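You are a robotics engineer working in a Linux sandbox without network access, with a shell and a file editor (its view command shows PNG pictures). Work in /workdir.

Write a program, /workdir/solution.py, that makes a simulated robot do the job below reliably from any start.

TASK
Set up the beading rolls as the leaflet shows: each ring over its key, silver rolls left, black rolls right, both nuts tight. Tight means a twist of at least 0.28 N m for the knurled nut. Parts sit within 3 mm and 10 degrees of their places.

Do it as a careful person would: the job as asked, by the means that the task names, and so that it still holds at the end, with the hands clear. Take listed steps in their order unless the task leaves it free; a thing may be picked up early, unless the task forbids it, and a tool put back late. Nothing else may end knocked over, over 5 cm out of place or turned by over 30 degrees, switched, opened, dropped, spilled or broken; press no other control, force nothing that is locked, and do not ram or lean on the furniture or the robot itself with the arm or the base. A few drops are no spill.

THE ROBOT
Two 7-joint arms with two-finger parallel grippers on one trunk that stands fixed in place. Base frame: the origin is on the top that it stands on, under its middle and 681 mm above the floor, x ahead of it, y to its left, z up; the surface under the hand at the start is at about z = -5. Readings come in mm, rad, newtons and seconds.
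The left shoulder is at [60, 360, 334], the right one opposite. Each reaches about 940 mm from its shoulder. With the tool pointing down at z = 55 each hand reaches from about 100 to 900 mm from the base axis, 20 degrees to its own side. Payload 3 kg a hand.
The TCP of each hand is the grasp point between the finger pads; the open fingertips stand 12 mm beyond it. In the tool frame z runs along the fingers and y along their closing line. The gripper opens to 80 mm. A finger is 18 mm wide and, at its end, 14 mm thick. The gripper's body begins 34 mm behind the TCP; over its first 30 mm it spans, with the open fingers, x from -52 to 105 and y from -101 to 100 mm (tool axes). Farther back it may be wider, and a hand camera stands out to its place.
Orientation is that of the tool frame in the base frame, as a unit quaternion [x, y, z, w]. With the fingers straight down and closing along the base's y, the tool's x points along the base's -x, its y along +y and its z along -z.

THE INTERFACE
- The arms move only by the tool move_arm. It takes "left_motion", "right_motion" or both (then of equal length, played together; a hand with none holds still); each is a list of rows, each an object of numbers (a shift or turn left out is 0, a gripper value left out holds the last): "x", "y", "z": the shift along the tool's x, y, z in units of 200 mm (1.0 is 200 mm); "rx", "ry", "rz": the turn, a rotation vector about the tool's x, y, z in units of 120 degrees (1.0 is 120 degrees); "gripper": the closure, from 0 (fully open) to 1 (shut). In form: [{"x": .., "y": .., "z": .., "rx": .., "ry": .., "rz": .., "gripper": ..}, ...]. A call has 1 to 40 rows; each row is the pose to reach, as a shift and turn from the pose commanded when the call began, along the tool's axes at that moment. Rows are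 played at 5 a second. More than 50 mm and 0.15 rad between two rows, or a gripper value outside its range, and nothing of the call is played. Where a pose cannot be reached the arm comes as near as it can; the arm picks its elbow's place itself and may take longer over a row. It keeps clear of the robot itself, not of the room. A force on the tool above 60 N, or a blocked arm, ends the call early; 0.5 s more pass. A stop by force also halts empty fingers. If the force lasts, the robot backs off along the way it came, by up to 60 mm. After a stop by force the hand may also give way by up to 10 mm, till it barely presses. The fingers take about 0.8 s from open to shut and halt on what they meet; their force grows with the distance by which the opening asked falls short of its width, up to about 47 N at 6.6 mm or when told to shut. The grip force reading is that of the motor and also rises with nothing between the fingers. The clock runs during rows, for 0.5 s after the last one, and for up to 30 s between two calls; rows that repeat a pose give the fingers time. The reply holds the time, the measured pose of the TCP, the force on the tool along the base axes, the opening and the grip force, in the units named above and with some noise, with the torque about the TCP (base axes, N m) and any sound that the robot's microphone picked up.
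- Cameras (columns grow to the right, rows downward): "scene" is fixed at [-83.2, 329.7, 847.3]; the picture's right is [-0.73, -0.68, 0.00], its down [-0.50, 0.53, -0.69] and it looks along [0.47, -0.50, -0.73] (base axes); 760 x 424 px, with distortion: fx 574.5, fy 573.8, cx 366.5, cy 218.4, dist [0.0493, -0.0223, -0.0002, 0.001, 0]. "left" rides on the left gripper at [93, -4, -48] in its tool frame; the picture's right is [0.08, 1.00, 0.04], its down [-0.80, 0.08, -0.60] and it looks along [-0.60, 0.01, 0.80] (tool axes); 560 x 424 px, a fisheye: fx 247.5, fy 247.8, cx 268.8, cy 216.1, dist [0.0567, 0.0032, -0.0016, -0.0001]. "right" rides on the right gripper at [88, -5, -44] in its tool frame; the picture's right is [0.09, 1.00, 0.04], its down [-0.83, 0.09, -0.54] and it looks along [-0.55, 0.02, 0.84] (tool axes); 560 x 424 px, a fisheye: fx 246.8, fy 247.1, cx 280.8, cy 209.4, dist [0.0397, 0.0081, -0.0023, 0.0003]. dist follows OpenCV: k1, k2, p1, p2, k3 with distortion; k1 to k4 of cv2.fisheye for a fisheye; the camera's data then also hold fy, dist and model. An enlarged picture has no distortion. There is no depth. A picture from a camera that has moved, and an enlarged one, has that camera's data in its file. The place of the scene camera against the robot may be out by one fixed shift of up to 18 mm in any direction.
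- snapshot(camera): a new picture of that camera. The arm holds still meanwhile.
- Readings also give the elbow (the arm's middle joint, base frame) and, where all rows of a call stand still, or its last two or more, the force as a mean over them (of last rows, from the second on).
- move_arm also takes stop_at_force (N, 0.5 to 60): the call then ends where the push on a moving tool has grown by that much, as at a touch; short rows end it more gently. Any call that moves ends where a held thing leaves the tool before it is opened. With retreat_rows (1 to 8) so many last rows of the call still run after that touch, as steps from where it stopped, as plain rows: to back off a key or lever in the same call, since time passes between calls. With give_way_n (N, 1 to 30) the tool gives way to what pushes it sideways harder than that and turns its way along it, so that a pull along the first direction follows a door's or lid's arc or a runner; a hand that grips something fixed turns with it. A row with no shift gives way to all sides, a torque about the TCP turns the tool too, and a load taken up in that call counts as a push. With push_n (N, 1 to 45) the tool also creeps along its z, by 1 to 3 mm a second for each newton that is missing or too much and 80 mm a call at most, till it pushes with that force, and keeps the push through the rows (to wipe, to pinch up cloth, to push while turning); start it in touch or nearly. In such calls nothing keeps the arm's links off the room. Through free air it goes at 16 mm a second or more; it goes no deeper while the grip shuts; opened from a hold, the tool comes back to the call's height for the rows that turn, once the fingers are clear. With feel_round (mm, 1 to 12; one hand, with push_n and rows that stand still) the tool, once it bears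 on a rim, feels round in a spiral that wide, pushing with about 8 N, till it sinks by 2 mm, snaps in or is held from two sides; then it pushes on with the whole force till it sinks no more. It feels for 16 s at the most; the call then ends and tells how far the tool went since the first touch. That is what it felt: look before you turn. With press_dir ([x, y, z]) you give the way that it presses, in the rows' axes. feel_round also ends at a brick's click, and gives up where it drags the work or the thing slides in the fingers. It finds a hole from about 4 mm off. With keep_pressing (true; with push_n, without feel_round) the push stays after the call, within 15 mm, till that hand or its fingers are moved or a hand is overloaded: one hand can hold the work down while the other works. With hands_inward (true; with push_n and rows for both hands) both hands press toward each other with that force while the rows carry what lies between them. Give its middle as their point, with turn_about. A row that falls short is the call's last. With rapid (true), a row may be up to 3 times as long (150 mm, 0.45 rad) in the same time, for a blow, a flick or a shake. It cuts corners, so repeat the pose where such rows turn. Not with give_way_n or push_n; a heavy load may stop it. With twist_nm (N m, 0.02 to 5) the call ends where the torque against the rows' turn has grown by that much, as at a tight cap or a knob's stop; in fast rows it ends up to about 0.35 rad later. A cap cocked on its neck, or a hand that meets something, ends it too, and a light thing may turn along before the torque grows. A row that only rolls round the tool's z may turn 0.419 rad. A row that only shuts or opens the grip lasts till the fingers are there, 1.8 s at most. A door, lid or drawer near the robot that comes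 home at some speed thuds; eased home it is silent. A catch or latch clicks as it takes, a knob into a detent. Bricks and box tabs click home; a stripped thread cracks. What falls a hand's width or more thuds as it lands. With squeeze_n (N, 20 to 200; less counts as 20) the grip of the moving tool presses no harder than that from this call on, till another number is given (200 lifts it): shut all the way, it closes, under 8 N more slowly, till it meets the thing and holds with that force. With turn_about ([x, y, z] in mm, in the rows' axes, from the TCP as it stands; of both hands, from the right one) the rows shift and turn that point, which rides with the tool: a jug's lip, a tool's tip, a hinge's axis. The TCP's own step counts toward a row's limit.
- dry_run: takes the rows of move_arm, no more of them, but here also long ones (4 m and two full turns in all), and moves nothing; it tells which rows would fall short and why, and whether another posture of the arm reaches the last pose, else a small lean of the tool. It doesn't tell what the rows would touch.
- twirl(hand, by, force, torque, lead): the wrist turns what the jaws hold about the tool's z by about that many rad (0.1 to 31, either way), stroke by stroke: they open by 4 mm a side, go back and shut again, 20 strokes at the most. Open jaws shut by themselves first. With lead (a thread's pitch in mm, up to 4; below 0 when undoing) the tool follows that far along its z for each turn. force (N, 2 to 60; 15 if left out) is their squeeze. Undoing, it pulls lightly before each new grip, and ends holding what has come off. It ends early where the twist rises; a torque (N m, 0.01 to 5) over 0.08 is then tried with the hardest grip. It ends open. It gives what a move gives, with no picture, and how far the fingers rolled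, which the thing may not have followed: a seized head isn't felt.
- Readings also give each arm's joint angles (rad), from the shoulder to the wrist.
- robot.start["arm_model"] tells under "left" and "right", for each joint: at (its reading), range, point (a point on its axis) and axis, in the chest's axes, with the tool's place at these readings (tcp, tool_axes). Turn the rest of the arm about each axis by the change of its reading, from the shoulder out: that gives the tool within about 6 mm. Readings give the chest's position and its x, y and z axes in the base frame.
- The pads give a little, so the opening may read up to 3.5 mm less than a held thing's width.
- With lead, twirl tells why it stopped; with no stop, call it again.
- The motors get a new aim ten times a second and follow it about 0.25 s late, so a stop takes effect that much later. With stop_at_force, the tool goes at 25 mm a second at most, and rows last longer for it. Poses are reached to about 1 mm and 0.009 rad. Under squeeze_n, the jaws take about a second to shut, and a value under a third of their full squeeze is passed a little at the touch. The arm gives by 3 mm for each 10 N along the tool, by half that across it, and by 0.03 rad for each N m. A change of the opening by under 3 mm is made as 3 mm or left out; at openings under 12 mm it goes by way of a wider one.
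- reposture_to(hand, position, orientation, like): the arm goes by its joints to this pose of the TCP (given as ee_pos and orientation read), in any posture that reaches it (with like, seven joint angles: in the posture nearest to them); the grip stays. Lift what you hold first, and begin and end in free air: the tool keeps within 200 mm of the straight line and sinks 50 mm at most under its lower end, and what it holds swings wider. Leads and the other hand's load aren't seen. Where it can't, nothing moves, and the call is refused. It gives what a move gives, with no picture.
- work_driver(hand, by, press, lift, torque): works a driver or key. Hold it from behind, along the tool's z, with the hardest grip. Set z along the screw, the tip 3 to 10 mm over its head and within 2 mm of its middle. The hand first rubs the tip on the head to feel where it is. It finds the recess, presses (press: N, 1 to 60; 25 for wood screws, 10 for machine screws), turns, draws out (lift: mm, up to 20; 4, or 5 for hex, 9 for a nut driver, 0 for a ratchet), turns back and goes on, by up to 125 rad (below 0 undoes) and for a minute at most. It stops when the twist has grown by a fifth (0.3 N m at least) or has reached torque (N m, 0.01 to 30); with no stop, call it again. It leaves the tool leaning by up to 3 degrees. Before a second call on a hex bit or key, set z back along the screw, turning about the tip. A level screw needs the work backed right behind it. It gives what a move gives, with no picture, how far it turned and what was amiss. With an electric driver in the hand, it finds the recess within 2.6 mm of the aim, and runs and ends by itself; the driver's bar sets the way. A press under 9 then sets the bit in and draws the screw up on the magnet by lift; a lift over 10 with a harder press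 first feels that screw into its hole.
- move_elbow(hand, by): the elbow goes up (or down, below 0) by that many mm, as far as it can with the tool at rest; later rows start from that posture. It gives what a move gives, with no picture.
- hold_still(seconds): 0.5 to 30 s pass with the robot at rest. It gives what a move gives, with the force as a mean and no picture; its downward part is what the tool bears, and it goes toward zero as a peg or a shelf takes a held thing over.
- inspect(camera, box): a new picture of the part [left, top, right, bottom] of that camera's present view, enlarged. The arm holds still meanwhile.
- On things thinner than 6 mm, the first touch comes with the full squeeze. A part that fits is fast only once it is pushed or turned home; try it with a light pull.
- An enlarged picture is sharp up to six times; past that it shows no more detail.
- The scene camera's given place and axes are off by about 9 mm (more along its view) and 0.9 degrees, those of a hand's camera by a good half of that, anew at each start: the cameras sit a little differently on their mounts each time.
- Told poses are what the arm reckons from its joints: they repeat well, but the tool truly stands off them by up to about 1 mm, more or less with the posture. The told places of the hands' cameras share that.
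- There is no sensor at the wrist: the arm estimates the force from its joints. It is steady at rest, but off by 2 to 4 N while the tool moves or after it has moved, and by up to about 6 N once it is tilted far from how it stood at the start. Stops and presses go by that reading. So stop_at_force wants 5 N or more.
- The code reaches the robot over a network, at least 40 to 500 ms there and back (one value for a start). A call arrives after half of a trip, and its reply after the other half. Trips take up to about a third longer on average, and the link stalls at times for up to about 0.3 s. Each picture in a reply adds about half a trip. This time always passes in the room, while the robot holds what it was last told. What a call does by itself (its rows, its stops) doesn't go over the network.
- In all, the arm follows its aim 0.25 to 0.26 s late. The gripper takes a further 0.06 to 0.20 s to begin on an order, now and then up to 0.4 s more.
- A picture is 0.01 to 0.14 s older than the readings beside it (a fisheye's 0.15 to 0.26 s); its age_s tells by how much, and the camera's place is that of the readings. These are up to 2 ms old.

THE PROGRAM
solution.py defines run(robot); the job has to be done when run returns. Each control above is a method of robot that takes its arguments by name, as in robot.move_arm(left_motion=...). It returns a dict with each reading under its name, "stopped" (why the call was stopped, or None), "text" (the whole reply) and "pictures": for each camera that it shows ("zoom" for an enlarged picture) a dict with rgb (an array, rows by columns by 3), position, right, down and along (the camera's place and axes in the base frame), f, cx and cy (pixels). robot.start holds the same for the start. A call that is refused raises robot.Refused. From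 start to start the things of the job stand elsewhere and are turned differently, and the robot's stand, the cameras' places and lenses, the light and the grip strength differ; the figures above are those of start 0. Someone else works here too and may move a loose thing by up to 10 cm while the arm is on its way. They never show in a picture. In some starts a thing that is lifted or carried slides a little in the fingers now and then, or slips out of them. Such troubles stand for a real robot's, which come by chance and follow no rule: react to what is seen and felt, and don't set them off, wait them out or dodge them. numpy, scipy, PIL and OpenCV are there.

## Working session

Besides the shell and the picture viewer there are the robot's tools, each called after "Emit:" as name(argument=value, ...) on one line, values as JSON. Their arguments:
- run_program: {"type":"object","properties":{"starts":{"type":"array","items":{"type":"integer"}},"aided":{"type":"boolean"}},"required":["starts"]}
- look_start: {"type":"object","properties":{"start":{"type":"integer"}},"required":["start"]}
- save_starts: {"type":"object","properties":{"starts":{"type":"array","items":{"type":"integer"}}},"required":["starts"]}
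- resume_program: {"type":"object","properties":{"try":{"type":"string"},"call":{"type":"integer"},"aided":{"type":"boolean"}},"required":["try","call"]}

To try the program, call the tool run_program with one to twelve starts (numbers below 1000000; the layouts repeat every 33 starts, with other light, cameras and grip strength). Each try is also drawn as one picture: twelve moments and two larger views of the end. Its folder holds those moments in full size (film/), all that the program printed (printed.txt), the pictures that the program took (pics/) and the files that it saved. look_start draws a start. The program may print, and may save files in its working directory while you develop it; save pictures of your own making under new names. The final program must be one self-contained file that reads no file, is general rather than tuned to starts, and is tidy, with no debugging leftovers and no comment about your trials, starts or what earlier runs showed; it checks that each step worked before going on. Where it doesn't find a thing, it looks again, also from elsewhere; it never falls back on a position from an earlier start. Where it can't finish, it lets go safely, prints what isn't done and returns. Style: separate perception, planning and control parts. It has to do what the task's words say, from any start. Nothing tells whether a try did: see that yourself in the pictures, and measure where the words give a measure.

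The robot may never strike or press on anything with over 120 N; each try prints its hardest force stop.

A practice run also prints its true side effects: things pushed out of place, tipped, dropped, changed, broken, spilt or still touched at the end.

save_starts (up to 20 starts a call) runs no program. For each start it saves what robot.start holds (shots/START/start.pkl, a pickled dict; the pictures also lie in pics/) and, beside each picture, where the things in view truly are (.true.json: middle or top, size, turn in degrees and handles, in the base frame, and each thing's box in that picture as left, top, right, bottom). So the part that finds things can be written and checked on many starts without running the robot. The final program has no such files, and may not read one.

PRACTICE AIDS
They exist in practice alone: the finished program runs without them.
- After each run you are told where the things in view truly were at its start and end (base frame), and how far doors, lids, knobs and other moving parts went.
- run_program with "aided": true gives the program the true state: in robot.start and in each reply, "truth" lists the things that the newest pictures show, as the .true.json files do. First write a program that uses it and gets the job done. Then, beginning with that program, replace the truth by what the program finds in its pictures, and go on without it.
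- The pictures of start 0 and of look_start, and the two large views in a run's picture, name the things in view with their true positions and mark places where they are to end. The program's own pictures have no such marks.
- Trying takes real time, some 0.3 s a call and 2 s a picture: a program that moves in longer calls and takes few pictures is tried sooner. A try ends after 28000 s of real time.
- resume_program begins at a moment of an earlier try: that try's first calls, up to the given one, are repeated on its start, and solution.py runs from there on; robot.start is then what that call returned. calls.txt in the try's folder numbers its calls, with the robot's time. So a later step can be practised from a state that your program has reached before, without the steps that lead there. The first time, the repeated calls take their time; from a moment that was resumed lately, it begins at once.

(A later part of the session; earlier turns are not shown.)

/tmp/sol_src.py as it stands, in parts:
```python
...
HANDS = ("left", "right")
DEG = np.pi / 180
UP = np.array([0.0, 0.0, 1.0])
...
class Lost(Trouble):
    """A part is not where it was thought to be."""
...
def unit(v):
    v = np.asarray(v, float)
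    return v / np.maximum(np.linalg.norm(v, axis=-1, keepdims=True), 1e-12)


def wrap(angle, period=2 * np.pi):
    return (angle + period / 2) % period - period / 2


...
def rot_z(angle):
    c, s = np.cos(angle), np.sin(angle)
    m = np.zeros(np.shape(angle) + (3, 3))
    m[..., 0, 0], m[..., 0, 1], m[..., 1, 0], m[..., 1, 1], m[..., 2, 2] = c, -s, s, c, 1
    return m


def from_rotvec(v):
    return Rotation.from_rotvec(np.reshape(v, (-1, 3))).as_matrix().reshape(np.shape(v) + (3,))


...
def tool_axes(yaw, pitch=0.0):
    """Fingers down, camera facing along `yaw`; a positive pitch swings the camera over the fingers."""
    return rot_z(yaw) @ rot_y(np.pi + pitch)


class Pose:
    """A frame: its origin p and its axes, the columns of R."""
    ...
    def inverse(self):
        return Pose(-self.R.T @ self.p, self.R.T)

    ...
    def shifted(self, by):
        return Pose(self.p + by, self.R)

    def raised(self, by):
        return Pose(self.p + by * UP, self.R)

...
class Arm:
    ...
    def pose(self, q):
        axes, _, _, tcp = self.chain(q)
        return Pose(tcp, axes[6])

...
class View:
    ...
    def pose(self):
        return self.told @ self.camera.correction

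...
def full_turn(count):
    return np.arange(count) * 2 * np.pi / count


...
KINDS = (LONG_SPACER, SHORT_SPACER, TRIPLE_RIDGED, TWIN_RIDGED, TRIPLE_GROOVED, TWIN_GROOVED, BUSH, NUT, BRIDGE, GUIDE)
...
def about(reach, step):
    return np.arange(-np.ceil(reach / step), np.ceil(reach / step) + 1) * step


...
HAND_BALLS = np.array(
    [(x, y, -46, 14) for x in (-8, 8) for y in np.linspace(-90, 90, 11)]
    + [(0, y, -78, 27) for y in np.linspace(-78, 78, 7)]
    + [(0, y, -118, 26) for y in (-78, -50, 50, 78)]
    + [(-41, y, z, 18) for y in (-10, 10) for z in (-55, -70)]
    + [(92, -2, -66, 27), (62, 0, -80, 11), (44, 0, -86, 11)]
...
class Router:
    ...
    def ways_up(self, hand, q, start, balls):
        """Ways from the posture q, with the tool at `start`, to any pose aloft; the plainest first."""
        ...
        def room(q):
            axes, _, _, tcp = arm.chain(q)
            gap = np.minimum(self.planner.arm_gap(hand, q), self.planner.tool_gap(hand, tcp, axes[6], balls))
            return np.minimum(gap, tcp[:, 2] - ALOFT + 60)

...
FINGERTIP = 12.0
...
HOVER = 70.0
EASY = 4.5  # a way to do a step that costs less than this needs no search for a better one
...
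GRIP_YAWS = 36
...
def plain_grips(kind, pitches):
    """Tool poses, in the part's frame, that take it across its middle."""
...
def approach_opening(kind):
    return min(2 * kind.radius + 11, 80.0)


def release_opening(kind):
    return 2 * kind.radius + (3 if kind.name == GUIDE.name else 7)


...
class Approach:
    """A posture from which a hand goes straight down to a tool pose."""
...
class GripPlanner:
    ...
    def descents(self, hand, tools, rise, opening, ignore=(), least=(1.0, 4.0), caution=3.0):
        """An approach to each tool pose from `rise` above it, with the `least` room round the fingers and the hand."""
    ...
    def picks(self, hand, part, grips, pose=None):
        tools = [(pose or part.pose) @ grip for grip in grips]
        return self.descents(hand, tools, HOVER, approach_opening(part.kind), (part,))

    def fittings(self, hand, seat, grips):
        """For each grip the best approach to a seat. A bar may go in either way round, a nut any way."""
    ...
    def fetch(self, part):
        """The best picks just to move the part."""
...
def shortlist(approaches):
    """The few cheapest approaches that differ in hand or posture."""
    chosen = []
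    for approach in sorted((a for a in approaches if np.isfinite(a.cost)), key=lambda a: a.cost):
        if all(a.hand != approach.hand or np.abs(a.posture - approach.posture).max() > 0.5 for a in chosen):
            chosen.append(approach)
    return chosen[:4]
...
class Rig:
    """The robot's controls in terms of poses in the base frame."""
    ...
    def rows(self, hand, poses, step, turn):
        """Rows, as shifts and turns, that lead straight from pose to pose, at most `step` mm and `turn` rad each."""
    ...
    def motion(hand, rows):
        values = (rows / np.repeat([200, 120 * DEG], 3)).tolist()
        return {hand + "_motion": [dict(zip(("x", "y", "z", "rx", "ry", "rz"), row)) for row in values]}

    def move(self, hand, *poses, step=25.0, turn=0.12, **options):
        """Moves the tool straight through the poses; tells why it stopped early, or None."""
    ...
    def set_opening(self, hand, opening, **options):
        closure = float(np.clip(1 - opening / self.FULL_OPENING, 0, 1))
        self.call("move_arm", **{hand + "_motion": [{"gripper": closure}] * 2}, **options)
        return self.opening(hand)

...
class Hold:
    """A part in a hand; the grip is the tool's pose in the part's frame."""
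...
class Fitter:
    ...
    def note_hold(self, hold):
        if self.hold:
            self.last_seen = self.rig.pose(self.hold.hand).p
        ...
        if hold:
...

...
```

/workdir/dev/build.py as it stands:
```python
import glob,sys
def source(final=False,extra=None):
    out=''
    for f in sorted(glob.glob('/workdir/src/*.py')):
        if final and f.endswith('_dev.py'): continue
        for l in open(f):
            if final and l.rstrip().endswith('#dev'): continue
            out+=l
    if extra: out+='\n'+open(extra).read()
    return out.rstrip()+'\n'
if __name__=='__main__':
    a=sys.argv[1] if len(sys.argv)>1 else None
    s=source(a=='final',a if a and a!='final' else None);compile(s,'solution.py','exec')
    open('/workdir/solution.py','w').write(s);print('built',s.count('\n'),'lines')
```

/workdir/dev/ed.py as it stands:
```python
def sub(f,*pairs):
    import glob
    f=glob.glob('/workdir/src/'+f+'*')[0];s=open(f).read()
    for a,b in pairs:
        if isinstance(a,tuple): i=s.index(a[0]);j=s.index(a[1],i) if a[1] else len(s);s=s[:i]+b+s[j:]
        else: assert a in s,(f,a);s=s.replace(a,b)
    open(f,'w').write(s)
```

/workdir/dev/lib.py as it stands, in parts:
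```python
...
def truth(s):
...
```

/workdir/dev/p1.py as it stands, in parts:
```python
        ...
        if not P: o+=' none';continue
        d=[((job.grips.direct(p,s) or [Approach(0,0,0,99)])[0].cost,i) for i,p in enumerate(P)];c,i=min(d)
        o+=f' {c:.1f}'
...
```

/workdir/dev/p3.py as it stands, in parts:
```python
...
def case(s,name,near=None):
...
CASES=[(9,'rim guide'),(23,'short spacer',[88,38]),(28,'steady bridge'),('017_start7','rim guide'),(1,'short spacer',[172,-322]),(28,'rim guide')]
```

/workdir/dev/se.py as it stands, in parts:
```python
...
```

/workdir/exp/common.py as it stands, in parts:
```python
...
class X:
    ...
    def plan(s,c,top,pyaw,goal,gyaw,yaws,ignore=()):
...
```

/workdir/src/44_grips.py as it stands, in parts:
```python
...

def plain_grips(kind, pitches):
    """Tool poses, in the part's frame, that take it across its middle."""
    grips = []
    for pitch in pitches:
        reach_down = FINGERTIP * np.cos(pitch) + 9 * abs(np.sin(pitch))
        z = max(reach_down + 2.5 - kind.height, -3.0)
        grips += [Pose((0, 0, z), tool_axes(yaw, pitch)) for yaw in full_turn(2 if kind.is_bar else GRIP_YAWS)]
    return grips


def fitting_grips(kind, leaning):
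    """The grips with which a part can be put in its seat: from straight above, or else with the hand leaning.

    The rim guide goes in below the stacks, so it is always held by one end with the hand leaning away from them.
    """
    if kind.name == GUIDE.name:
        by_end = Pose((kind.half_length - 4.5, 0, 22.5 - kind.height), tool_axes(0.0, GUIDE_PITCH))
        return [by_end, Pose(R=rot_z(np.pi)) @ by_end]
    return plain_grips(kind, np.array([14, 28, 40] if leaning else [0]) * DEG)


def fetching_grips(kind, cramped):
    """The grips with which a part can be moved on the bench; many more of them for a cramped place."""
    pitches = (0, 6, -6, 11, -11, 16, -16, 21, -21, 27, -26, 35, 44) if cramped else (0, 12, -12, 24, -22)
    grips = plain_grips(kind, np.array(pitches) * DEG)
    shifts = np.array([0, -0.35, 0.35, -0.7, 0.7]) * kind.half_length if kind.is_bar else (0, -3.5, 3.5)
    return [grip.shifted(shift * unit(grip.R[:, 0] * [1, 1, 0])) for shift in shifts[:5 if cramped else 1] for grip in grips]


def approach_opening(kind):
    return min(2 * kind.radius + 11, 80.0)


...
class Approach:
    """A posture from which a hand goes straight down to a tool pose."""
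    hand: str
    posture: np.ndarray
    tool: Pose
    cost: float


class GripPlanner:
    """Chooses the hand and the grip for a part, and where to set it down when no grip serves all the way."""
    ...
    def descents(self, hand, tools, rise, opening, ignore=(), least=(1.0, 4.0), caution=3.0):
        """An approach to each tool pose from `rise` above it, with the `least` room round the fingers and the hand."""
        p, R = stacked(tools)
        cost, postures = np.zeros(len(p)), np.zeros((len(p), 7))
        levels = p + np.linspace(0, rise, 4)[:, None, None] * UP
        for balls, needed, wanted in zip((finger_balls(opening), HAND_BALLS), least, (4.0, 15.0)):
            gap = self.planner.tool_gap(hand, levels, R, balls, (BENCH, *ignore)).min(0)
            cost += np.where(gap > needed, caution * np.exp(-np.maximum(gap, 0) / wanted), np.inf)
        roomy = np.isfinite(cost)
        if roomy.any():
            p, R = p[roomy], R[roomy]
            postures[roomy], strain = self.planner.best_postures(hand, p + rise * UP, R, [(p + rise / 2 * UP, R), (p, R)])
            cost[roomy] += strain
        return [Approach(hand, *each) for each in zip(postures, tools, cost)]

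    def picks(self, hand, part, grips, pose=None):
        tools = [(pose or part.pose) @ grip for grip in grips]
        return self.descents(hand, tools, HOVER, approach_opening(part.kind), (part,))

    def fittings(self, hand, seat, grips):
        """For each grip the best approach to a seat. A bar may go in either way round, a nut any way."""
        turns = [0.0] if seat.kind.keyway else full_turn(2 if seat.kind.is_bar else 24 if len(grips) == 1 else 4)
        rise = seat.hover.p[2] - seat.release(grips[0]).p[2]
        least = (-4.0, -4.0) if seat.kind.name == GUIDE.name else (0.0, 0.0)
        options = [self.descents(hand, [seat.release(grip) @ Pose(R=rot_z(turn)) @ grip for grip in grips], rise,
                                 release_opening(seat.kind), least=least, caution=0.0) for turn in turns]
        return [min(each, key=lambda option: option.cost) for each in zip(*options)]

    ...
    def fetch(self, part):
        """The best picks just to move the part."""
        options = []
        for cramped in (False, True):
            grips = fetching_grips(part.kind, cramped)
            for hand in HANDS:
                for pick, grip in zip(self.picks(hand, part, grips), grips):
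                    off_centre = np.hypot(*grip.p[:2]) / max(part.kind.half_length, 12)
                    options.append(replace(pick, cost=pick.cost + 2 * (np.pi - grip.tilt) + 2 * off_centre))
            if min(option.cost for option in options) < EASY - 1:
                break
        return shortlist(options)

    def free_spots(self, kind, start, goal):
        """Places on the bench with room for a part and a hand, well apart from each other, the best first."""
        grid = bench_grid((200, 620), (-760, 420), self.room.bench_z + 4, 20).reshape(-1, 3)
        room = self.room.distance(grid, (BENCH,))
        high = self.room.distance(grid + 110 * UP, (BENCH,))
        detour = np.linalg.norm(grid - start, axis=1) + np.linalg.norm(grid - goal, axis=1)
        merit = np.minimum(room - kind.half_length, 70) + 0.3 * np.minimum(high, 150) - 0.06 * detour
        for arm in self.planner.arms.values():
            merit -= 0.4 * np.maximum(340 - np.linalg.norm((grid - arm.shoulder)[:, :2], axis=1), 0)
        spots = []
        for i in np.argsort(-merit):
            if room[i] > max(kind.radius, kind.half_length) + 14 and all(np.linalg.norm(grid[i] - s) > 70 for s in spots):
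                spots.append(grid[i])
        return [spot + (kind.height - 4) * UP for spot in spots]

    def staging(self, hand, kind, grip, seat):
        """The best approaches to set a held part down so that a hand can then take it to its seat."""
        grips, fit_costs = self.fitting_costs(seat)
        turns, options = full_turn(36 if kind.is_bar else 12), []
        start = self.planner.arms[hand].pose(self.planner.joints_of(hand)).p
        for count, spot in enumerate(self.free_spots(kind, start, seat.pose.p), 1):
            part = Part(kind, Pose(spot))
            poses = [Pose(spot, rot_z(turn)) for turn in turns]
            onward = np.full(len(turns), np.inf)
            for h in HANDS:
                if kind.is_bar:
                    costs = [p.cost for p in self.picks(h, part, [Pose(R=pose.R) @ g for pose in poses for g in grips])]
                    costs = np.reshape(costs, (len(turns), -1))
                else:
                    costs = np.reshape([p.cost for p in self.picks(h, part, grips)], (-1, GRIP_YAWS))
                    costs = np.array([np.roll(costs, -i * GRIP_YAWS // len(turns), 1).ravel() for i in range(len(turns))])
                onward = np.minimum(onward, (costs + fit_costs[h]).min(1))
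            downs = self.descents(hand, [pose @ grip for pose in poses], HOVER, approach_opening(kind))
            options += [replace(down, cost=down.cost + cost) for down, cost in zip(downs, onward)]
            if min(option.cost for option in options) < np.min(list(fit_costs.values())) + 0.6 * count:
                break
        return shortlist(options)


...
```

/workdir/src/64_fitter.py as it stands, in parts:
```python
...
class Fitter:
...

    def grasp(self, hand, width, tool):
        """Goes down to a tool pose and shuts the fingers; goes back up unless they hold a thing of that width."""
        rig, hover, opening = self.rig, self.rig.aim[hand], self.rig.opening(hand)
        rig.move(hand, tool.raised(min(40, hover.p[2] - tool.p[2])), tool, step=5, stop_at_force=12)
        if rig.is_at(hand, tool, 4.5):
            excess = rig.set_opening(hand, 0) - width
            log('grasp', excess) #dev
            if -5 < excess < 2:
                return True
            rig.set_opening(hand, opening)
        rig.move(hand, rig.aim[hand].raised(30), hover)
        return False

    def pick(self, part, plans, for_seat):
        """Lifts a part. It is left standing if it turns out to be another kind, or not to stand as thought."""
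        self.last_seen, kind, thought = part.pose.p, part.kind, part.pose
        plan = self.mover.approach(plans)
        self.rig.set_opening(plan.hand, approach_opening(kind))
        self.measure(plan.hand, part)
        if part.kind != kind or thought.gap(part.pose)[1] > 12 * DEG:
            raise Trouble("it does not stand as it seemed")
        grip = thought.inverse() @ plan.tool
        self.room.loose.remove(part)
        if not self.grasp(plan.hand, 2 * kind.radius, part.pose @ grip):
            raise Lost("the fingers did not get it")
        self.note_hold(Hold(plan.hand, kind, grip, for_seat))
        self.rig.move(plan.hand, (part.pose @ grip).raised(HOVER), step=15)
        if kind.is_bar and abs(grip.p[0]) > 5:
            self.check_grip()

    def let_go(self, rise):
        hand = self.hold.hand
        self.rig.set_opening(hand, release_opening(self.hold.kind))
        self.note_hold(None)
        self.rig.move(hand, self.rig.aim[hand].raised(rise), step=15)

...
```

```bash
cd /workdir && cat > /tmp/a.py <<'E'
exec(open('/workdir/dev/p3.py').read())
import time
rng=np.random.default_rng(0)
def odd(kind,n,roll,skew):
    out=[]
    for _ in range(n):
        p=rng.uniform(-27,46)*DEG;r=rng.uniform(-roll,roll)*DEG;k=rng.uniform(-skew,skew)*DEG*kind.is_bar
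        g=plain_grips(kind,[p]);g=g[rng.integers(len(g))];g=g.shifted(rng.uniform(-1,1)*(0.7*kind.half_length or 3.5)*unit(g.R[:,0]*[1,1,0]))
        out.append(Pose(g.p+UP*abs(np.sin(r))*(kind.radius+16),rot_z(k)@from_rotvec(r*unit(g.R[:,0]*[1,1,0]))@g.R));out[-1].a=np.array([p,r,k])/DEG
    return out
for c in CASES:
    job,p=case(*c);print(c,[(q.kind.name,q.pose.p[:2].round()) for q in job.room.loose if 0<np.linalg.norm(q.pose.p-p.pose.p)<130])
    for roll,skew in ((15,0),(0,45),(15,45))[:3 if p.kind.is_bar else 1]:
        G=odd(p.kind,800,roll,skew);o=[(a.cost,h,g.a) for h in HANDS for a,g in zip(job.grips.descents(h,[p.pose@g for g in G],HOVER,78 if skew else approach_opening(p.kind),(p,)),G)]
        o=sorted([x for x in o if np.isfinite(x[0])],key=lambda x:x[0]);print('  ',roll,skew,len(o),[(round(a,1),h,b.round()) for a,h,b in o[:2]])
print([(t['name'],np.round(t['centre']),np.round(t['size'])) for t in truth(23) if t['name'] not in [k.name for k in KINDS]])
E
python3 /tmp/a.py 2>&1 | sed 's/array//g; s/np.float64//g'
```

```text
(9, 'rim guide') []
   15 0 7 [((6.0), 'left', ([28., 14.,  0.])), ((25.2), 'left', ([-9., 14.,  0.]))]
   0 45 10 [((4.2), 'left', ([41.,  0., 29.])), ((4.5), 'left', ([39.,  0., 32.]))]
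   15 45 44 [((4.3), 'left', ([44., -2., 32.])), ((5.0), 'left', ([ 40., -10.,  43.]))]
(23, 'short spacer', [88, 38]) [('rim guide', ([152., 143.]))]
   15 0 4 [((4.5), 'right', ([-18., -15.,   0.])), ((5.3), 'right', ([-24., -15.,   0.]))]
(28, 'steady bridge') []
   15 0 6 [((6.1), 'right', ([39., 13.,  0.])), ((26.7), 'right', ([-1., 14.,  0.]))]
   0 45 55 [((1.6), 'left', ([43.,  0., 39.])), ((1.7), 'left', ([36.,  0., 38.]))]
   15 45 85 [((1.8), 'right', ([45., 12., 39.])), ((2.0), 'right', ([43., 13., 35.]))]
('017_start7', 'rim guide') []
   15 0 27 [((21.4), 'left', ([-16.,  -8.,   0.])), ((21.4), 'left', ([-15.,  -8.,   0.]))]
   0 45 13 [((2.5), 'left', ([46.,  0., 32.])), ((3.0), 'left', ([46.,  0., 28.]))]
   15 45 28 [((3.6), 'left', ([40.,  7., 34.])), ((4.1), 'left', ([42., 10., 17.]))]
(1, 'short spacer', [172, -322]) []
   15 0 8 [((6.8), 'right', ([46., 14.,  0.])), ((26.1), 'right', ([-23.,   0.,   0.]))]
(28, 'rim guide') []
   15 0 49 [((4.3), 'right', ([12., 12.,  0.])), ((5.3), 'left', ([ 13., -14.,   0.]))]
   0 45 87 [((3.5), 'right', ([35.,  0., 29.])), ((3.6), 'right', ([31.,  0., 27.]))]
   15 45 128 [((2.7), 'right', ([ 44.,  -4., -44.])), ((3.5), 'right', ([29., -4., 37.]))]
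[('plastic cup', ([451., 354.,  43.]), ([68., 67., 93.])), ('leaflet', ([486., -40., 128.]), ([398., 180., 261.]))]
```

```bash
cd /workdir && cat > exp/probe.py <<'E'
import re
def run(robot):
    rig=Rig(robot);h='left';print([(t['name'],t['centre'][2]-t['size'][2]/2) for t in robot.start['truth']][:2])
    for xy,yaw in (((520,200),0),((350,197),-0.5)):
      out=[]
      for pitch in (-50,-40,-32,-26,0,35,44,48,52,56,62,75):
        R=tool_axes(yaw,pitch*DEG);Z=np.arange(75,0,-2.);P=[Pose((*xy,200),R)]+[Pose((*xy,z),R) for z in Z]
        t=robot.dry_run(**rig.motion(h,rig.rows(h,P,np.inf,np.inf)))['text'];m=re.search(r'\(row (\d+): (.*?);',t)
        out.append((pitch,Z[int(m[1])-2]+2,m[2][-12:]) if m else (pitch,None))
      print(xy,out)
E
python3 dev/build.py exp/probe.py
```

```text
built 2550 lines
```

Emit:
run_program(starts=[6], aided=true)

```text
start 6: the program ran to its end; ended at 11 s after 24 calls; force stops 0; side effects: none; picture: runs/022_start6/film.png
truly, at the start (base frame, mm): long spacer middle [364.0, -557.0, 8.0], turned -142.0 degrees; triple ridged roll middle [317.0, -287.0, 8.0], turned -9.0 degrees; short spacer middle [393.0, 70.0, 3.0], turned 71.0 degrees; twin ridged roll middle [412.0, -315.0, 10.0], turned 39.0 degrees; brass bush middle [429.0, -497.0, 3.0], turned 27.0 degrees; long spacer middle [205.0, 183.0, 8.0], turned 55.0 degrees; triple grooved roll middle [560.0, 144.0, 8.0], turned 151.0 degrees; short spacer middle [205.0, -86.0, 3.0], turned 62.0 degrees; twin grooved roll middle [218.0, -477.0, 10.0], turned 49.0 degrees; brass bush middle [466.0, 164.0, 3.0], turned 7.0 degrees; steady bridge middle [108.0, -218.0, 3.0], turned -94.0 degrees; rim guide middle [200.0, 293.0, 10.0], turned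 -5.0 degrees; knurled nut middle [120.0, -38.0, 4.0], turned -13.0 degrees; knurled nut middle [395.0, -428.0, 4.0], turned 0.0 degrees; deionised water jug middle [568.0, -621.0, 138.0], turned 23.0 degrees; leaflet middle [622.0, -132.0, 130.0], turned -89.0 degrees
truly, at the end (base frame, mm): long spacer middle [364.0, -557.0, 8.0], turned -142.0 degrees; triple ridged roll middle [317.0, -287.0, 8.0], turned -9.0 degrees; short spacer middle [393.0, 70.0, 3.0], turned 71.0 degrees; twin ridged roll middle [412.0, -315.0, 10.0], turned 39.0 degrees; brass bush middle [429.0, -497.0, 3.0], turned 27.0 degrees; long spacer middle [205.0, 183.0, 8.0], turned 55.0 degrees; triple grooved roll middle [560.0, 144.0, 8.0], turned 151.0 degrees; short spacer middle [205.0, -86.0, 3.0], turned 62.0 degrees; twin grooved roll middle [218.0, -477.0, 10.0], turned 49.0 degrees; brass bush middle [466.0, 164.0, 3.0], turned 7.0 degrees; steady bridge middle [108.0, -218.0, 3.0], turned -94.0 degrees; rim guide middle [200.0, 293.0, 10.0], turned -5.0 degrees; knurled nut middle [120.0, -38.0, 4.0], turned -13.0 degrees; knurled nut middle [395.0, -428.0, 4.0], turned 0.0 degrees; deionised water jug middle [568.0, -621.0, 138.0], turned 23.0 degrees; leaflet middle [622.0, -132.0, 130.0], turned -89.0 degrees
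[('long spacer', -5.0), ('triple ridged roll', -5.0)]
(520, 200) [(-50, None), (-40, None), (-32, None), (-26, None), (0, None), (35, None), (44, None), (48, None), (52, None), (56, None), (62, None), (75, None)]
(350, 197) [(-50, np.float64(77.0), "robot's body"), (-40, np.float64(43.0), "robot's body"), (-32, None), (-26, np.float64(25.0), "robot's body"), (0, None), (35, None), (44, None), (48, None), (52, None), (56, None), (62, None), (75, None)]
```

```bash
cd /workdir && cat > /tmp/e.py <<'E'
exec(open('/workdir/dev/ed.py').read())
sub('44',(('def plain_grips(','def fitting_grips'),'''def least_height(axes, opening):
    """How high the TCP has to be for a hand that is turned like this to stay off the bench."""
    corners = [(x, side * (opening / 2 + 14), FINGERTIP, 0) for x in (-9, 9) for side in (-1, 1)]
    balls = np.concatenate([HAND_BALLS + [0, 0, 0, 1.5], corners])
    return 2.5 - (balls[:, :3] @ axes[2] - balls[:, 3]).min()


def plain_grips(kind, pitches, roll=0.0, yaws=None):
    """Tool poses, in the part's frame, that take it across its middle; a roll lowers one finger."""
    grips, yaws = [], full_turn(2 if kind.is_bar else GRIP_YAWS) if yaws is None else yaws
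    for pitch in pitches:
        axes = from_rotvec([roll, 0, 0]) @ tool_axes(0.0, pitch)
        z = max(least_height(axes, approach_opening(kind)) - kind.height, -3.0)
        grips += [Pose(R=rot_z(yaw)) @ Pose((0, -0.5 * (FINGERTIP + z) * np.tan(roll), z), axes) for yaw in yaws]
    return grips


'''),
(('def fetching_grips(','def approach_opening'),'''def fetching_grips(kind):
    """Sets of grips with which a part can be moved on the bench, for ever more cramped places."""
    def shifted(grips, shifts):
        return [grip.shifted(shift * (np.eye(3)[0] if kind.is_bar else unit(grip.R[:, 0] * [1, 1, 0])))
                for shift in shifts for grip in grips]

    yield plain_grips(kind, np.array([0, 12, -12, 24, -22]) * DEG)
    shifts = about(0.7, 0.35) * kind.half_length if kind.is_bar else about(3.5, 3.5)
    yield shifted(plain_grips(kind, np.array([0, 7, -7, 14, -14, 21, -21, 28, -27, 36, 44, 50]) * DEG), shifts)
    pitches = np.array([-27, -18, -9, 0, 12, 24, 36, 44, 50]) * DEG
    roll = min(np.arcsin((kind.height - 6) / (2 * kind.radius + 20)), 16 * DEG)
    grips = plain_grips(kind, pitches, roll) + plain_grips(kind, pitches, -roll)
    if kind.is_bar:
        grips += plain_grips(kind, pitches, yaws=(np.array([-40, -30, -18, 18, 30, 40]) + [[0], [180]]).ravel() * DEG)
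    yield shifted(grips, shifts)


def skew(kind, grip):
    """How far a bar has to turn to lie square between the fingers."""
    return wrap(np.arctan2(-grip.R[0, 1], grip.R[1, 1]), np.pi) if kind.is_bar else 0.0


'''),
('''def approach_opening(kind):
    return min(2 * kind.radius + 11, 80.0)''','''def approach_opening(kind, askew=False):
    return 80.0 if askew else min(2 * kind.radius + 11, 80.0)'''),
('22.5 - kind.height','22 - kind.height'),
('''    cost: float

''','''    cost: float
    opening: float

'''),
('return [Approach(hand, *each) for','return [Approach(hand, *each, opening) for'),
(('    def picks(','    def fittings('),'''    def picks(self, hand, part, grips, least=(1.0, 4.0)):
        opening = approach_opening(part.kind, any(abs(skew(part.kind, grip)) > 0.1 for grip in grips))
        return self.descents(hand, [part.pose @ grip for grip in grips], HOVER, opening, (part,), least)

'''),
(('        for cramped in (False, True):','    def free_spots'),'''        for enough, grips in zip((EASY - 1, EASY + 3, 0), fetching_grips(part.kind)):
            for hand, askew in itertools.product(HANDS, (False, True)):
                some = [grip for grip in grips if askew == (abs(skew(part.kind, grip)) > 0.1)]
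                for pick, grip in zip(some and self.picks(hand, part, some, (1.0, 2.0)), some):
                    oddness = (np.pi - grip.tilt + np.hypot(*grip.p[:2]) / max(part.kind.half_length, 12)
                               + 3 * abs(grip.R[2, 1]) + 2 * abs(skew(part.kind, grip)))
                    options.append(replace(pick, cost=pick.cost + 2 * oddness))
            if min(option.cost for option in options) < enough:
                break
        return shortlist(options)

'''),
('''                    costs = [p.cost for p in self.picks(h, part, [Pose(R=pose.R) @ g for pose in poses for g in grips])]
                    costs = np.reshape(costs, (len(turns), -1))''','''                    picks = self.descents(h, [pose @ g for pose in poses for g in grips], HOVER, approach_opening(kind))
                    costs = np.reshape([p.cost for p in picks], (len(turns), -1))'''))
sub('64',('self.rig.set_opening(plan.hand, approach_opening(kind))','self.rig.set_opening(plan.hand, plan.opening)'),
('def grasp(self, hand, width, tool):','def grasp(self, hand, width, tool, slack=2.0):'),('if -5 < excess < 2:','if -5 < excess < slack:'),
(('        grip = thought.inverse() @ plan.tool\n','        if kind.is_bar and abs(grip.p[0])'),'''        grip = thought.inverse() @ plan.tool
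        tool, turn = part.pose @ grip, skew(kind, grip)
        self.room.loose.remove(part)
        if not self.grasp(plan.hand, 2 * kind.radius, tool, 2 + 12 * abs(grip.R[2, 1]) + 45 * abs(turn)):
            raise Lost("the fingers did not get it")
        self.note_hold(Hold(plan.hand, kind, Pose(grip.p, rot_z(-turn) @ grip.R), for_seat))
        self.rig.move(plan.hand, tool.raised(HOVER), step=15)
'''),
('self.rig.set_opening(hand, release_opening(self.hold.kind))\n        self.note_hold(None)','self.rig.set_opening(hand, release_opening(self.hold.kind) + max(self.rig.opening(hand) - 2 * self.hold.kind.radius, 0))\n        self.note_hold(None)'))
E
python3 /tmp/e.py; sed -i 's/Approach(0,0,0,99)/Approach(0,0,0,99,0)/g' dev/p1.py; cat > /tmp/a.py <<'E'
exec(open('/workdir/dev/p3.py').read())
import time,resource
for c in CASES+[(32,'short spacer',[77,-235]),(18,'twin grooved roll')]:
    job,p=case(*c);t=time.time();F=job.grips.fetch(p);t=time.time()-t;o=''
    for f in F[:3]:
        g=p.pose.inverse()@f.tool;arm=job.rig.arms[f.hand];w=next(job.mover.router.ways_up(f.hand,f.posture,arm.pose(f.posture),job.mover.balls(f.hand)),None)
        o+=f' | {f.cost:.1f} {f.hand} lean {180-g.tilt/DEG:.0f} roll {np.arcsin(g.R[2,1])/DEG:.0f} skew {skew(p.kind,g)/DEG:.0f} way {w is not None}'
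    print(c[:2],f'{t:.0f}s',resource.getrusage(0).ru_maxrss//1000,o)
E
python3 /tmp/a.py
```

```text
(9, 'rim guide') 1s 229  | 8.5 left lean 44 roll 0 skew 30 way True | 8.7 left lean 44 roll 0 skew 30 way True | 9.1 left lean 39 roll -16 skew 0 way True
(23, 'short spacer') 3s 357  | 5.7 right lean 51 roll -9 skew 0 way True | 5.9 right lean 28 roll 9 skew 0 way True | 6.2 right lean 51 roll 9 skew 0 way True
(28, 'steady bridge') 1s 357  | 6.6 right lean 50 roll 0 skew 30 way True | 6.7 left lean 50 roll 0 skew 40 way True | 6.9 left lean 27 roll 0 skew 40 way True
('017_start7', 'rim guide') 1s 357  | 7.2 left lean 50 roll 0 skew 18 way True | 7.6 right lean 50 roll 0 skew 18 way True | 7.8 left lean 52 roll -16 skew 0 way True
(1, 'short spacer') 1s 357  | 6.1 right lean 50 roll 0 skew 0 way True | 6.2 right lean 50 roll 0 skew 0 way True | 6.9 right lean 50 roll 0 skew 0 way True
(28, 'rim guide') 1s 357  | 6.9 right lean 24 roll 0 skew 30 way False | 7.5 right lean 29 roll -16 skew 0 way False | 8.0 left lean 20 roll 16 skew 0 way True
(32, 'short spacer') 1s 357  | 6.6 right lean 50 roll 0 skew 0 way True | 7.1 right lean 50 roll 0 skew 0 way True | 9.8 right lean 44 roll 0 skew 0 way True
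(18, 'twin grooved roll') 1s 357  | 4.8 right lean 50 roll 0 skew 0 way True | 5.3 right lean 50 roll 0 skew 0 way True | 5.5 right lean 50 roll 0 skew 0 way True
```

```bash
cd /workdir && python3 dev/build.py && df -h . | tail -1 && du -sh runs
```

```text
built 2563 lines
/dev/vda        252G  2.5G   79G   4% /
1015M	runs
```

Emit:
run_program(starts=[4,5,7,9,10,11,12,13])

```text
start 4: the program ran to its end; ended at 1174 s after 452 calls; force stops 0; side effects: none; picture: runs/023_start4/film.png
truly, at the start (base frame, mm): long spacer middle [434.0, 236.0, 4.0], turned 167.0 degrees; triple ridged roll middle [418.0, -191.0, 4.0], turned -130.0 degrees; short spacer middle [92.0, 142.0, -1.0], turned 107.0 degrees; twin ridged roll middle [132.0, -160.0, 6.0], turned 132.0 degrees; brass bush middle [405.0, 137.0, -1.0], turned -43.0 degrees; long spacer middle [346.0, -461.0, 4.0], turned -17.0 degrees; triple grooved roll middle [272.0, -259.0, 4.0], turned 78.0 degrees; short spacer middle [373.0, -264.0, -1.0], turned -50.0 degrees; twin grooved roll middle [190.0, 36.0, 6.0], turned 118.0 degrees; brass bush middle [384.0, -125.0, -1.0], turned 37.0 degrees; steady bridge middle [472.0, -433.0, -1.0], turned 77.0 degrees; rim guide middle [303.0, 206.0, 6.0], turned 7.0 degrees; knurled nut middle [408.0, 0.0, 0.0], turned 32.0 degrees; knurled nut middle [455.0, -242.0, 0.0], turned 159.0 degrees; spray bottle middle [515.0, -599.0, 120.0], turned -160.0 degrees; leaflet middle [589.0, -72.0, 114.0], turned -87.0 degrees
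truly, at the end (base frame, mm): long spacer middle [303.0, -72.0, 26.0], turned -84.0 degrees; triple ridged roll middle [303.0, -72.0, 53.0], turned -84.0 degrees; twin ridged roll middle [302.0, -72.0, 99.0], turned -84.0 degrees; brass bush middle [302.0, -72.0, 122.0], turned -84.0 degrees; long spacer middle [310.0, -144.0, 26.0], turned -86.0 degrees; triple grooved roll middle [309.0, -144.0, 53.0], turned -85.0 degrees; short spacer middle [302.0, -72.0, 75.0], turned -83.0 degrees; twin grooved roll middle [309.0, -144.0, 99.0], turned -85.0 degrees; brass bush middle [309.0, -144.0, 122.0], turned -84.0 degrees; steady bridge middle [306.0, -108.0, 139.0], turned -84.0 degrees; rim guide middle [250.0, -114.0, 28.0], turned 96.0 degrees; knurled nut middle [303.0, -72.0, 157.0], turned 135.0 degrees; knurled nut middle [310.0, -144.0, 157.0], turned -125.0 degrees; leaflet middle [589.0, -72.0, 114.0], turned -87.0 degrees
The roll set is assembled.

start 5: the program ran to its end; ended at 1188 s after 456 calls; force stops 0; side effects: none; picture: runs/023_start5/film.png
truly, at the start (base frame, mm): long spacer middle [426.0, -202.0, 7.0], turned 166.0 degrees; triple ridged roll middle [447.0, -427.0, 7.0], turned -30.0 degrees; short spacer middle [174.0, 85.0, 2.0], turned 66.0 degrees; twin ridged roll middle [324.0, -311.0, 9.0], turned -93.0 degrees; brass bush middle [209.0, 201.0, 2.0], turned 57.0 degrees; long spacer middle [80.0, -97.0, 7.0], turned -151.0 degrees; triple grooved roll middle [386.0, 156.0, 7.0], turned 140.0 degrees; short spacer middle [298.0, 207.0, 2.0], turned -120.0 degrees; twin grooved roll middle [288.0, 84.0, 9.0], turned 106.0 degrees; brass bush middle [221.0, -63.0, 2.0], turned 136.0 degrees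; steady bridge middle [281.0, -435.0, 2.0], turned 61.0 degrees; rim guide middle [539.0, 162.0, 9.0], turned -4.0 degrees; knurled nut middle [491.0, 279.0, 3.0], turned -6.0 degrees; knurled nut middle [183.0, -112.0, 3.0], turned -86.0 degrees; deionised water jug middle [645.0, -483.0, 125.0], turned -156.0 degrees; leaflet middle [615.0, -92.0, 125.0], turned -87.0 degrees
truly, at the end (base frame, mm): long spacer middle [325.0, -27.0, 30.0], turned -88.0 degrees; triple ridged roll middle [325.0, -27.0, 56.0], turned -89.0 degrees; short spacer middle [327.0, -98.0, 77.0], turned -85.0 degrees; twin ridged roll middle [325.0, -27.0, 100.0], turned -88.0 degrees; brass bush middle [326.0, -27.0, 123.0], turned -88.0 degrees; triple grooved roll middle [327.0, -99.0, 56.0], turned -88.0 degrees; short spacer middle [326.0, -28.0, 77.0], turned -91.0 degrees; twin grooved roll middle [327.0, -99.0, 100.0], turned -90.0 degrees; brass bush middle [327.0, -98.0, 123.0], turned -89.0 degrees; steady bridge middle [326.0, -63.0, 139.0], turned -89.0 degrees; rim guide middle [271.0, -64.0, 32.0], turned 92.0 degrees; knurled nut middle [325.0, -27.0, 157.0], turned 100.0 degrees; knurled nut middle [327.0, -99.0, 157.0], turned -160.0 degrees
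The roll set is assembled.

start 7: the program ran to its end; ended at 1146 s after 474 calls; force stops 0; side effects: none; picture: runs/023_start7/film.png
truly, at the start (base frame, mm): long spacer middle [197.0, 17.0, 11.0], turned -18.0 degrees; triple ridged roll middle [270.0, -79.0, 11.0], turned 14.0 degrees; short spacer middle [161.0, 172.0, 6.0], turned 162.0 degrees; twin ridged roll middle [371.0, -247.0, 13.0], turned 27.0 degrees; brass bush middle [252.0, 329.0, 6.0], turned 94.0 degrees; long spacer middle [382.0, 379.0, 11.0], turned 58.0 degrees; triple grooved roll middle [97.0, -171.0, 11.0], turned -23.0 degrees; short spacer middle [366.0, -65.0, 6.0], turned 147.0 degrees; twin grooved roll middle [376.0, 159.0, 13.0], turned -38.0 degrees; brass bush middle [154.0, 93.0, 6.0], turned -129.0 degrees; steady bridge middle [284.0, -378.0, 6.0], turned 64.0 degrees; rim guide middle [204.0, 483.0, 13.0], turned -61.0 degrees; knurled nut middle [48.0, 184.0, 7.0], turned 124.0 degrees; knurled nut middle [86.0, -73.0, 7.0], turned -9.0 degrees; deionised water jug middle [594.0, -303.0, 130.0], turned -78.0 degrees; leaflet middle [535.0, 117.0, 127.0], turned -83.0 degrees
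truly, at the end (base frame, mm): triple ridged roll middle [284.0, 113.0, 60.0], turned -83.0 degrees; twin ridged roll middle [284.0, 113.0, 105.0], turned -83.0 degrees; brass bush middle [284.0, 113.0, 128.0], turned -83.0 degrees; long spacer middle [284.0, 113.0, 34.0], turned -83.0 degrees; triple grooved roll middle [292.0, 40.0, 60.0], turned -83.0 degrees; short spacer middle [284.0, 113.0, 81.0], turned -84.0 degrees; twin grooved roll middle [292.0, 40.0, 105.0], turned -84.0 degrees; brass bush middle [293.0, 40.0, 128.0], turned -84.0 degrees; steady bridge middle [288.0, 76.0, 144.0], turned 97.0 degrees; rim guide middle [231.0, 69.0, 36.0], turned -83.0 degrees; knurled nut middle [293.0, 40.0, 161.0], turned 41.0 degrees; knurled nut middle [284.0, 113.0, 161.0], turned -152.0 degrees; leaflet middle [535.0, 117.0, 127.0], turned -83.0 degrees
The roll set is assembled.

start 9: the program ran to its end; ended at 1211 s after 507 calls; force stops 0; side effects: none; picture: runs/023_start9/film.png
truly, at the start (base frame, mm): long spacer middle [450.0, 314.0, 10.0], turned 110.0 degrees; triple ridged roll middle [207.0, -151.0, 10.0], turned 165.0 degrees; short spacer middle [468.0, -309.0, 5.0], turned 0.0 degrees; twin ridged roll middle [256.0, -275.0, 13.0], turned 5.0 degrees; brass bush middle [426.0, -100.0, 5.0], turned -145.0 degrees; long spacer middle [352.0, 442.0, 10.0], turned 176.0 degrees; triple grooved roll middle [271.0, 249.0, 10.0], turned 44.0 degrees; short spacer middle [422.0, 30.0, 5.0], turned -20.0 degrees; twin grooved roll middle [256.0, 354.0, 13.0], turned -120.0 degrees; brass bush middle [151.0, 41.0, 5.0], turned 50.0 degrees; steady bridge middle [392.0, -451.0, 5.0], turned 41.0 degrees; rim guide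 middle [45.0, 193.0, 13.0], turned 12.0 degrees; knurled nut middle [149.0, -36.0, 6.0], turned -59.0 degrees; knurled nut middle [401.0, -299.0, 6.0], turned -17.0 degrees; leaflet middle [578.0, 55.0, 145.0], turned -86.0 degrees; spray bottle middle [589.0, 458.0, 137.0], turned 27.0 degrees
truly, at the end (base frame, mm): long spacer middle [286.0, 72.0, 34.0], turned -87.0 degrees; triple ridged roll middle [286.0, 73.0, 61.0], turned -84.0 degrees; short spacer middle [286.0, 73.0, 83.0], turned -84.0 degrees; twin ridged roll middle [285.0, 72.0, 107.0], turned -85.0 degrees; brass bush middle [286.0, 72.0, 131.0], turned -85.0 degrees; long spacer middle [292.0, -7.0, 34.0], turned -85.0 degrees; triple grooved roll middle [292.0, -7.0, 61.0], turned -86.0 degrees; short spacer middle [292.0, -7.0, 83.0], turned -87.0 degrees; twin grooved roll middle [292.0, -7.0, 107.0], turned -88.0 degrees; brass bush middle [292.0, -7.0, 131.0], turned -86.0 degrees; steady bridge middle [290.0, 33.0, 148.0], turned 94.0 degrees; rim guide middle [228.0, 28.0, 36.0], turned 94.0 degrees; knurled nut middle [292.0, -7.0, 165.0], turned -44.0 degrees; knurled nut middle [286.0, 72.0, 165.0], turned -142.0 degrees; leaflet middle [578.0, 55.0, 145.0], turned -86.0 degrees
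The roll set is assembled.

start 10: the program ran to its end; ended at 654 s after 399 calls; force stops 0; side effects: none; picture: runs/023_start10/film.png
truly, at the start (base frame, mm): long spacer middle [341.0, 48.0, 9.0], turned -157.0 degrees; triple ridged roll middle [447.0, -132.0, 9.0], turned -140.0 degrees; short spacer middle [215.0, -390.0, 4.0], turned -65.0 degrees; twin ridged roll middle [414.0, 14.0, 10.0], turned -102.0 degrees; brass bush middle [261.0, -24.0, 4.0], turned -104.0 degrees; long spacer middle [287.0, -451.0, 9.0], turned -26.0 degrees; triple grooved roll middle [376.0, 118.0, 9.0], turned 159.0 degrees; short spacer middle [397.0, -349.0, 4.0], turned -10.0 degrees; twin grooved roll middle [189.0, -169.0, 10.0], turned 79.0 degrees; brass bush middle [446.0, -306.0, 4.0], turned -174.0 degrees; steady bridge middle [371.0, -616.0, 4.0], turned -35.0 degrees; rim guide middle [310.0, 211.0, 10.0], turned -114.0 degrees; knurled nut middle [433.0, -402.0, 5.0], turned -36.0 degrees; knurled nut middle [181.0, 53.0, 5.0], turned 127.0 degrees; leaflet middle [612.0, -207.0, 128.0], turned -92.0 degrees; cup lid middle [492.0, 352.0, 9.0], turned 45.0 degrees
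truly, at the end (base frame, mm): long spacer middle [322.0, -156.0, 28.0], turned -93.0 degrees; triple ridged roll middle [322.0, -155.0, 51.0], turned -90.0 degrees; short spacer middle [322.0, -220.0, 70.0], turned -90.0 degrees; twin ridged roll middle [322.0, -155.0, 90.0], turned -90.0 degrees; brass bush middle [261.0, -24.0, 4.0], turned -104.0 degrees; long spacer middle [322.0, -220.0, 28.0], turned -89.0 degrees; triple grooved roll middle [322.0, -220.0, 51.0], turned -91.0 degrees; short spacer middle [322.0, -155.0, 70.0], turned -88.0 degrees; twin grooved roll middle [378.0, 17.0, 10.0], turned -89.0 degrees; brass bush middle [446.0, -306.0, 4.0], turned -174.0 degrees; steady bridge middle [371.0, -616.0, 4.0], turned -35.0 degrees; rim guide middle [310.0, 211.0, 10.0], turned -114.0 degrees; knurled nut middle [433.0, -402.0, 5.0], turned -36.0 degrees; knurled nut middle [181.0, 53.0, 5.0], turned 127.0 degrees
Not done: right twin grooved roll, left brass bush, right brass bush, steady bridge, left knurled nut, right knurled nut, rim guide - it does not slide on

start 11: the program ran to its end; ended at 1153 s after 458 calls; force stops 0; side effects: none; picture: runs/023_start11/film.png
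truly, at the start (base frame, mm): long spacer middle [275.0, -404.0, 9.0], turned 42.0 degrees; triple ridged roll middle [467.0, -14.0, 9.0], turned -112.0 degrees; short spacer middle [457.0, 313.0, 3.0], turned 134.0 degrees; twin ridged roll middle [257.0, 190.0, 11.0], turned 123.0 degrees; brass bush middle [634.0, -380.0, 3.0], turned -78.0 degrees; long spacer middle [225.0, -311.0, 9.0], turned -30.0 degrees; triple grooved roll middle [376.0, -307.0, 9.0], turned -146.0 degrees; short spacer middle [478.0, -318.0, 3.0], turned -6.0 degrees; twin grooved roll middle [303.0, 50.0, 11.0], turned -79.0 degrees; brass bush middle [444.0, -389.0, 3.0], turned 65.0 degrees; steady bridge middle [336.0, -535.0, 3.0], turned -43.0 degrees; rim guide middle [537.0, -192.0, 11.0], turned -78.0 degrees; knurled nut middle [508.0, 130.0, 4.0], turned 159.0 degrees; knurled nut middle [541.0, -441.0, 4.0], turned 73.0 degrees; leaflet middle [706.0, -31.0, 141.0], turned -88.0 degrees
truly, at the end (base frame, mm): long spacer middle [393.0, -211.0, 33.0], turned -85.0 degrees; triple ridged roll middle [386.0, -138.0, 61.0], turned -85.0 degrees; short spacer middle [387.0, -137.0, 83.0], turned -85.0 degrees; twin ridged roll middle [387.0, -137.0, 108.0], turned -85.0 degrees; brass bush middle [387.0, -138.0, 133.0], turned -85.0 degrees; long spacer middle [387.0, -138.0, 33.0], turned -86.0 degrees; triple grooved roll middle [393.0, -210.0, 61.0], turned -85.0 degrees; short spacer middle [393.0, -211.0, 83.0], turned -85.0 degrees; twin grooved roll middle [393.0, -211.0, 108.0], turned -85.0 degrees; brass bush middle [393.0, -211.0, 133.0], turned -85.0 degrees; steady bridge middle [389.0, -174.0, 150.0], turned -85.0 degrees; rim guide middle [333.0, -179.0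, 35.0], turned 95.0 degrees; knurled nut middle [393.0, -211.0, 168.0], turned -19.0 degrees; knurled nut middle [387.0, -138.0, 169.0], turned 114.0 degrees
The roll set is assembled.

start 12: the program ran to its end; ended at 1213 s after 425 calls; force stops 0; side effects: none; picture: runs/023_start12/film.png
truly, at the start (base frame, mm): long spacer middle [322.0, 48.0, 5.0], turned -15.0 degrees; triple ridged roll middle [543.0, -394.0, 5.0], turned -158.0 degrees; short spacer middle [448.0, -318.0, 0.0], turned -149.0 degrees; twin ridged roll middle [452.0, -53.0, 7.0], turned -135.0 degrees; brass bush middle [462.0, -129.0, 0.0], turned -128.0 degrees; long spacer middle [155.0, 204.0, 5.0], turned -68.0 degrees; triple grooved roll middle [551.0, 185.0, 5.0], turned 104.0 degrees; short spacer middle [131.0, -214.0, 0.0], turned -137.0 degrees; twin grooved roll middle [426.0, -207.0, 7.0], turned 101.0 degrees; brass bush middle [252.0, -312.0, 0.0], turned -176.0 degrees; steady bridge middle [384.0, -458.0, 0.0], turned 50.0 degrees; rim guide middle [439.0, 266.0, 7.0], turned -109.0 degrees; knurled nut middle [552.0, 276.0, 1.0], turned 6.0 degrees; knurled nut middle [428.0, 108.0, 1.0], turned -117.0 degrees; leaflet middle [621.0, -81.0, 119.0], turned -89.0 degrees
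truly, at the end (base frame, mm): long spacer middle [330.0, -49.0, 29.0], turned -89.0 degrees; triple ridged roll middle [330.0, -49.0, 57.0], turned -86.0 degrees; short spacer middle [330.0, -49.0, 80.0], turned -89.0 degrees; twin ridged roll middle [330.0, -49.0, 105.0], turned -89.0 degrees; brass bush middle [331.0, -123.0, 130.0], turned -89.0 degrees; triple grooved roll middle [332.0, -123.0, 57.0], turned -87.0 degrees; twin grooved roll middle [332.0, -123.0, 105.0], turned -89.0 degrees; brass bush middle [330.0, -49.0, 130.0], turned -89.0 degrees; steady bridge middle [331.0, -85.0, 147.0], turned 91.0 degrees; rim guide middle [273.0, -87.0, 31.0], turned -89.0 degrees; knurled nut middle [331.0, -49.0, 166.0], turned 102.0 degrees; knurled nut middle [332.0, -123.0, 166.0], turned 43.0 degrees
The roll set is assembled.

start 13: the program ran to its end; ended at 1424 s after 498 calls; force stops 0; side effects: none; picture: runs/023_start13/film.png
truly, at the start (base frame, mm): long spacer middle [342.0, 153.0, 6.0], turned 140.0 degrees; triple ridged roll middle [203.0, 163.0, 6.0], turned -6.0 degrees; short spacer middle [76.0, -95.0, 1.0], turned 144.0 degrees; twin ridged roll middle [301.0, -299.0, 9.0], turned -82.0 degrees; brass bush middle [104.0, 206.0, 1.0], turned 94.0 degrees; long spacer middle [303.0, -116.0, 6.0], turned 105.0 degrees; triple grooved roll middle [421.0, 288.0, 6.0], turned -156.0 degrees; short spacer middle [347.0, 48.0, 1.0], turned 46.0 degrees; twin grooved roll middle [87.0, -208.0, 9.0], turned 26.0 degrees; brass bush middle [366.0, -219.0, 1.0], turned 77.0 degrees; steady bridge middle [304.0, -521.0, 1.0], turned -60.0 degrees; rim guide middle [251.0, 376.0, 9.0], turned -100.0 degrees;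 knurled nut middle [308.0, 258.0, 2.0], turned 15.0 degrees; knurled nut middle [219.0, -231.0, 2.0], turned 111.0 degrees; leaflet middle [533.0, -63.0, 135.0], turned -97.0 degrees; plastic cup middle [498.0, -398.0, 45.0], turned -103.0 degrees
truly, at the end (base frame, mm): long spacer middle [232.0, -7.0, 32.0], turned -95.0 degrees; triple ridged roll middle [232.0, -8.0, 61.0], turned -96.0 degrees; twin ridged roll middle [231.0, -8.0, 112.0], turned -95.0 degrees; brass bush middle [224.0, -86.0, 138.0], turned -89.0 degrees; long spacer middle [224.0, -86.0, 32.0], turned -94.0 degrees; triple grooved roll middle [224.0, -86.0, 61.0], turned -95.0 degrees; short spacer middle [232.0, -7.0, 86.0], turned -96.0 degrees; twin grooved roll middle [224.0, -86.0, 112.0], turned -97.0 degrees; brass bush middle [232.0, -8.0, 138.0], turned -95.0 degrees; steady bridge middle [229.0, -47.0, 157.0], turned -95.0 degrees; rim guide middle [168.0, -41.0, 34.0], turned 85.0 degrees; knurled nut middle [232.0, -8.0, 176.0], turned 5.0 degrees; knurled nut middle [225.0, -86.0, 176.0], turned 104.0 degrees
The roll set is assembled.
```

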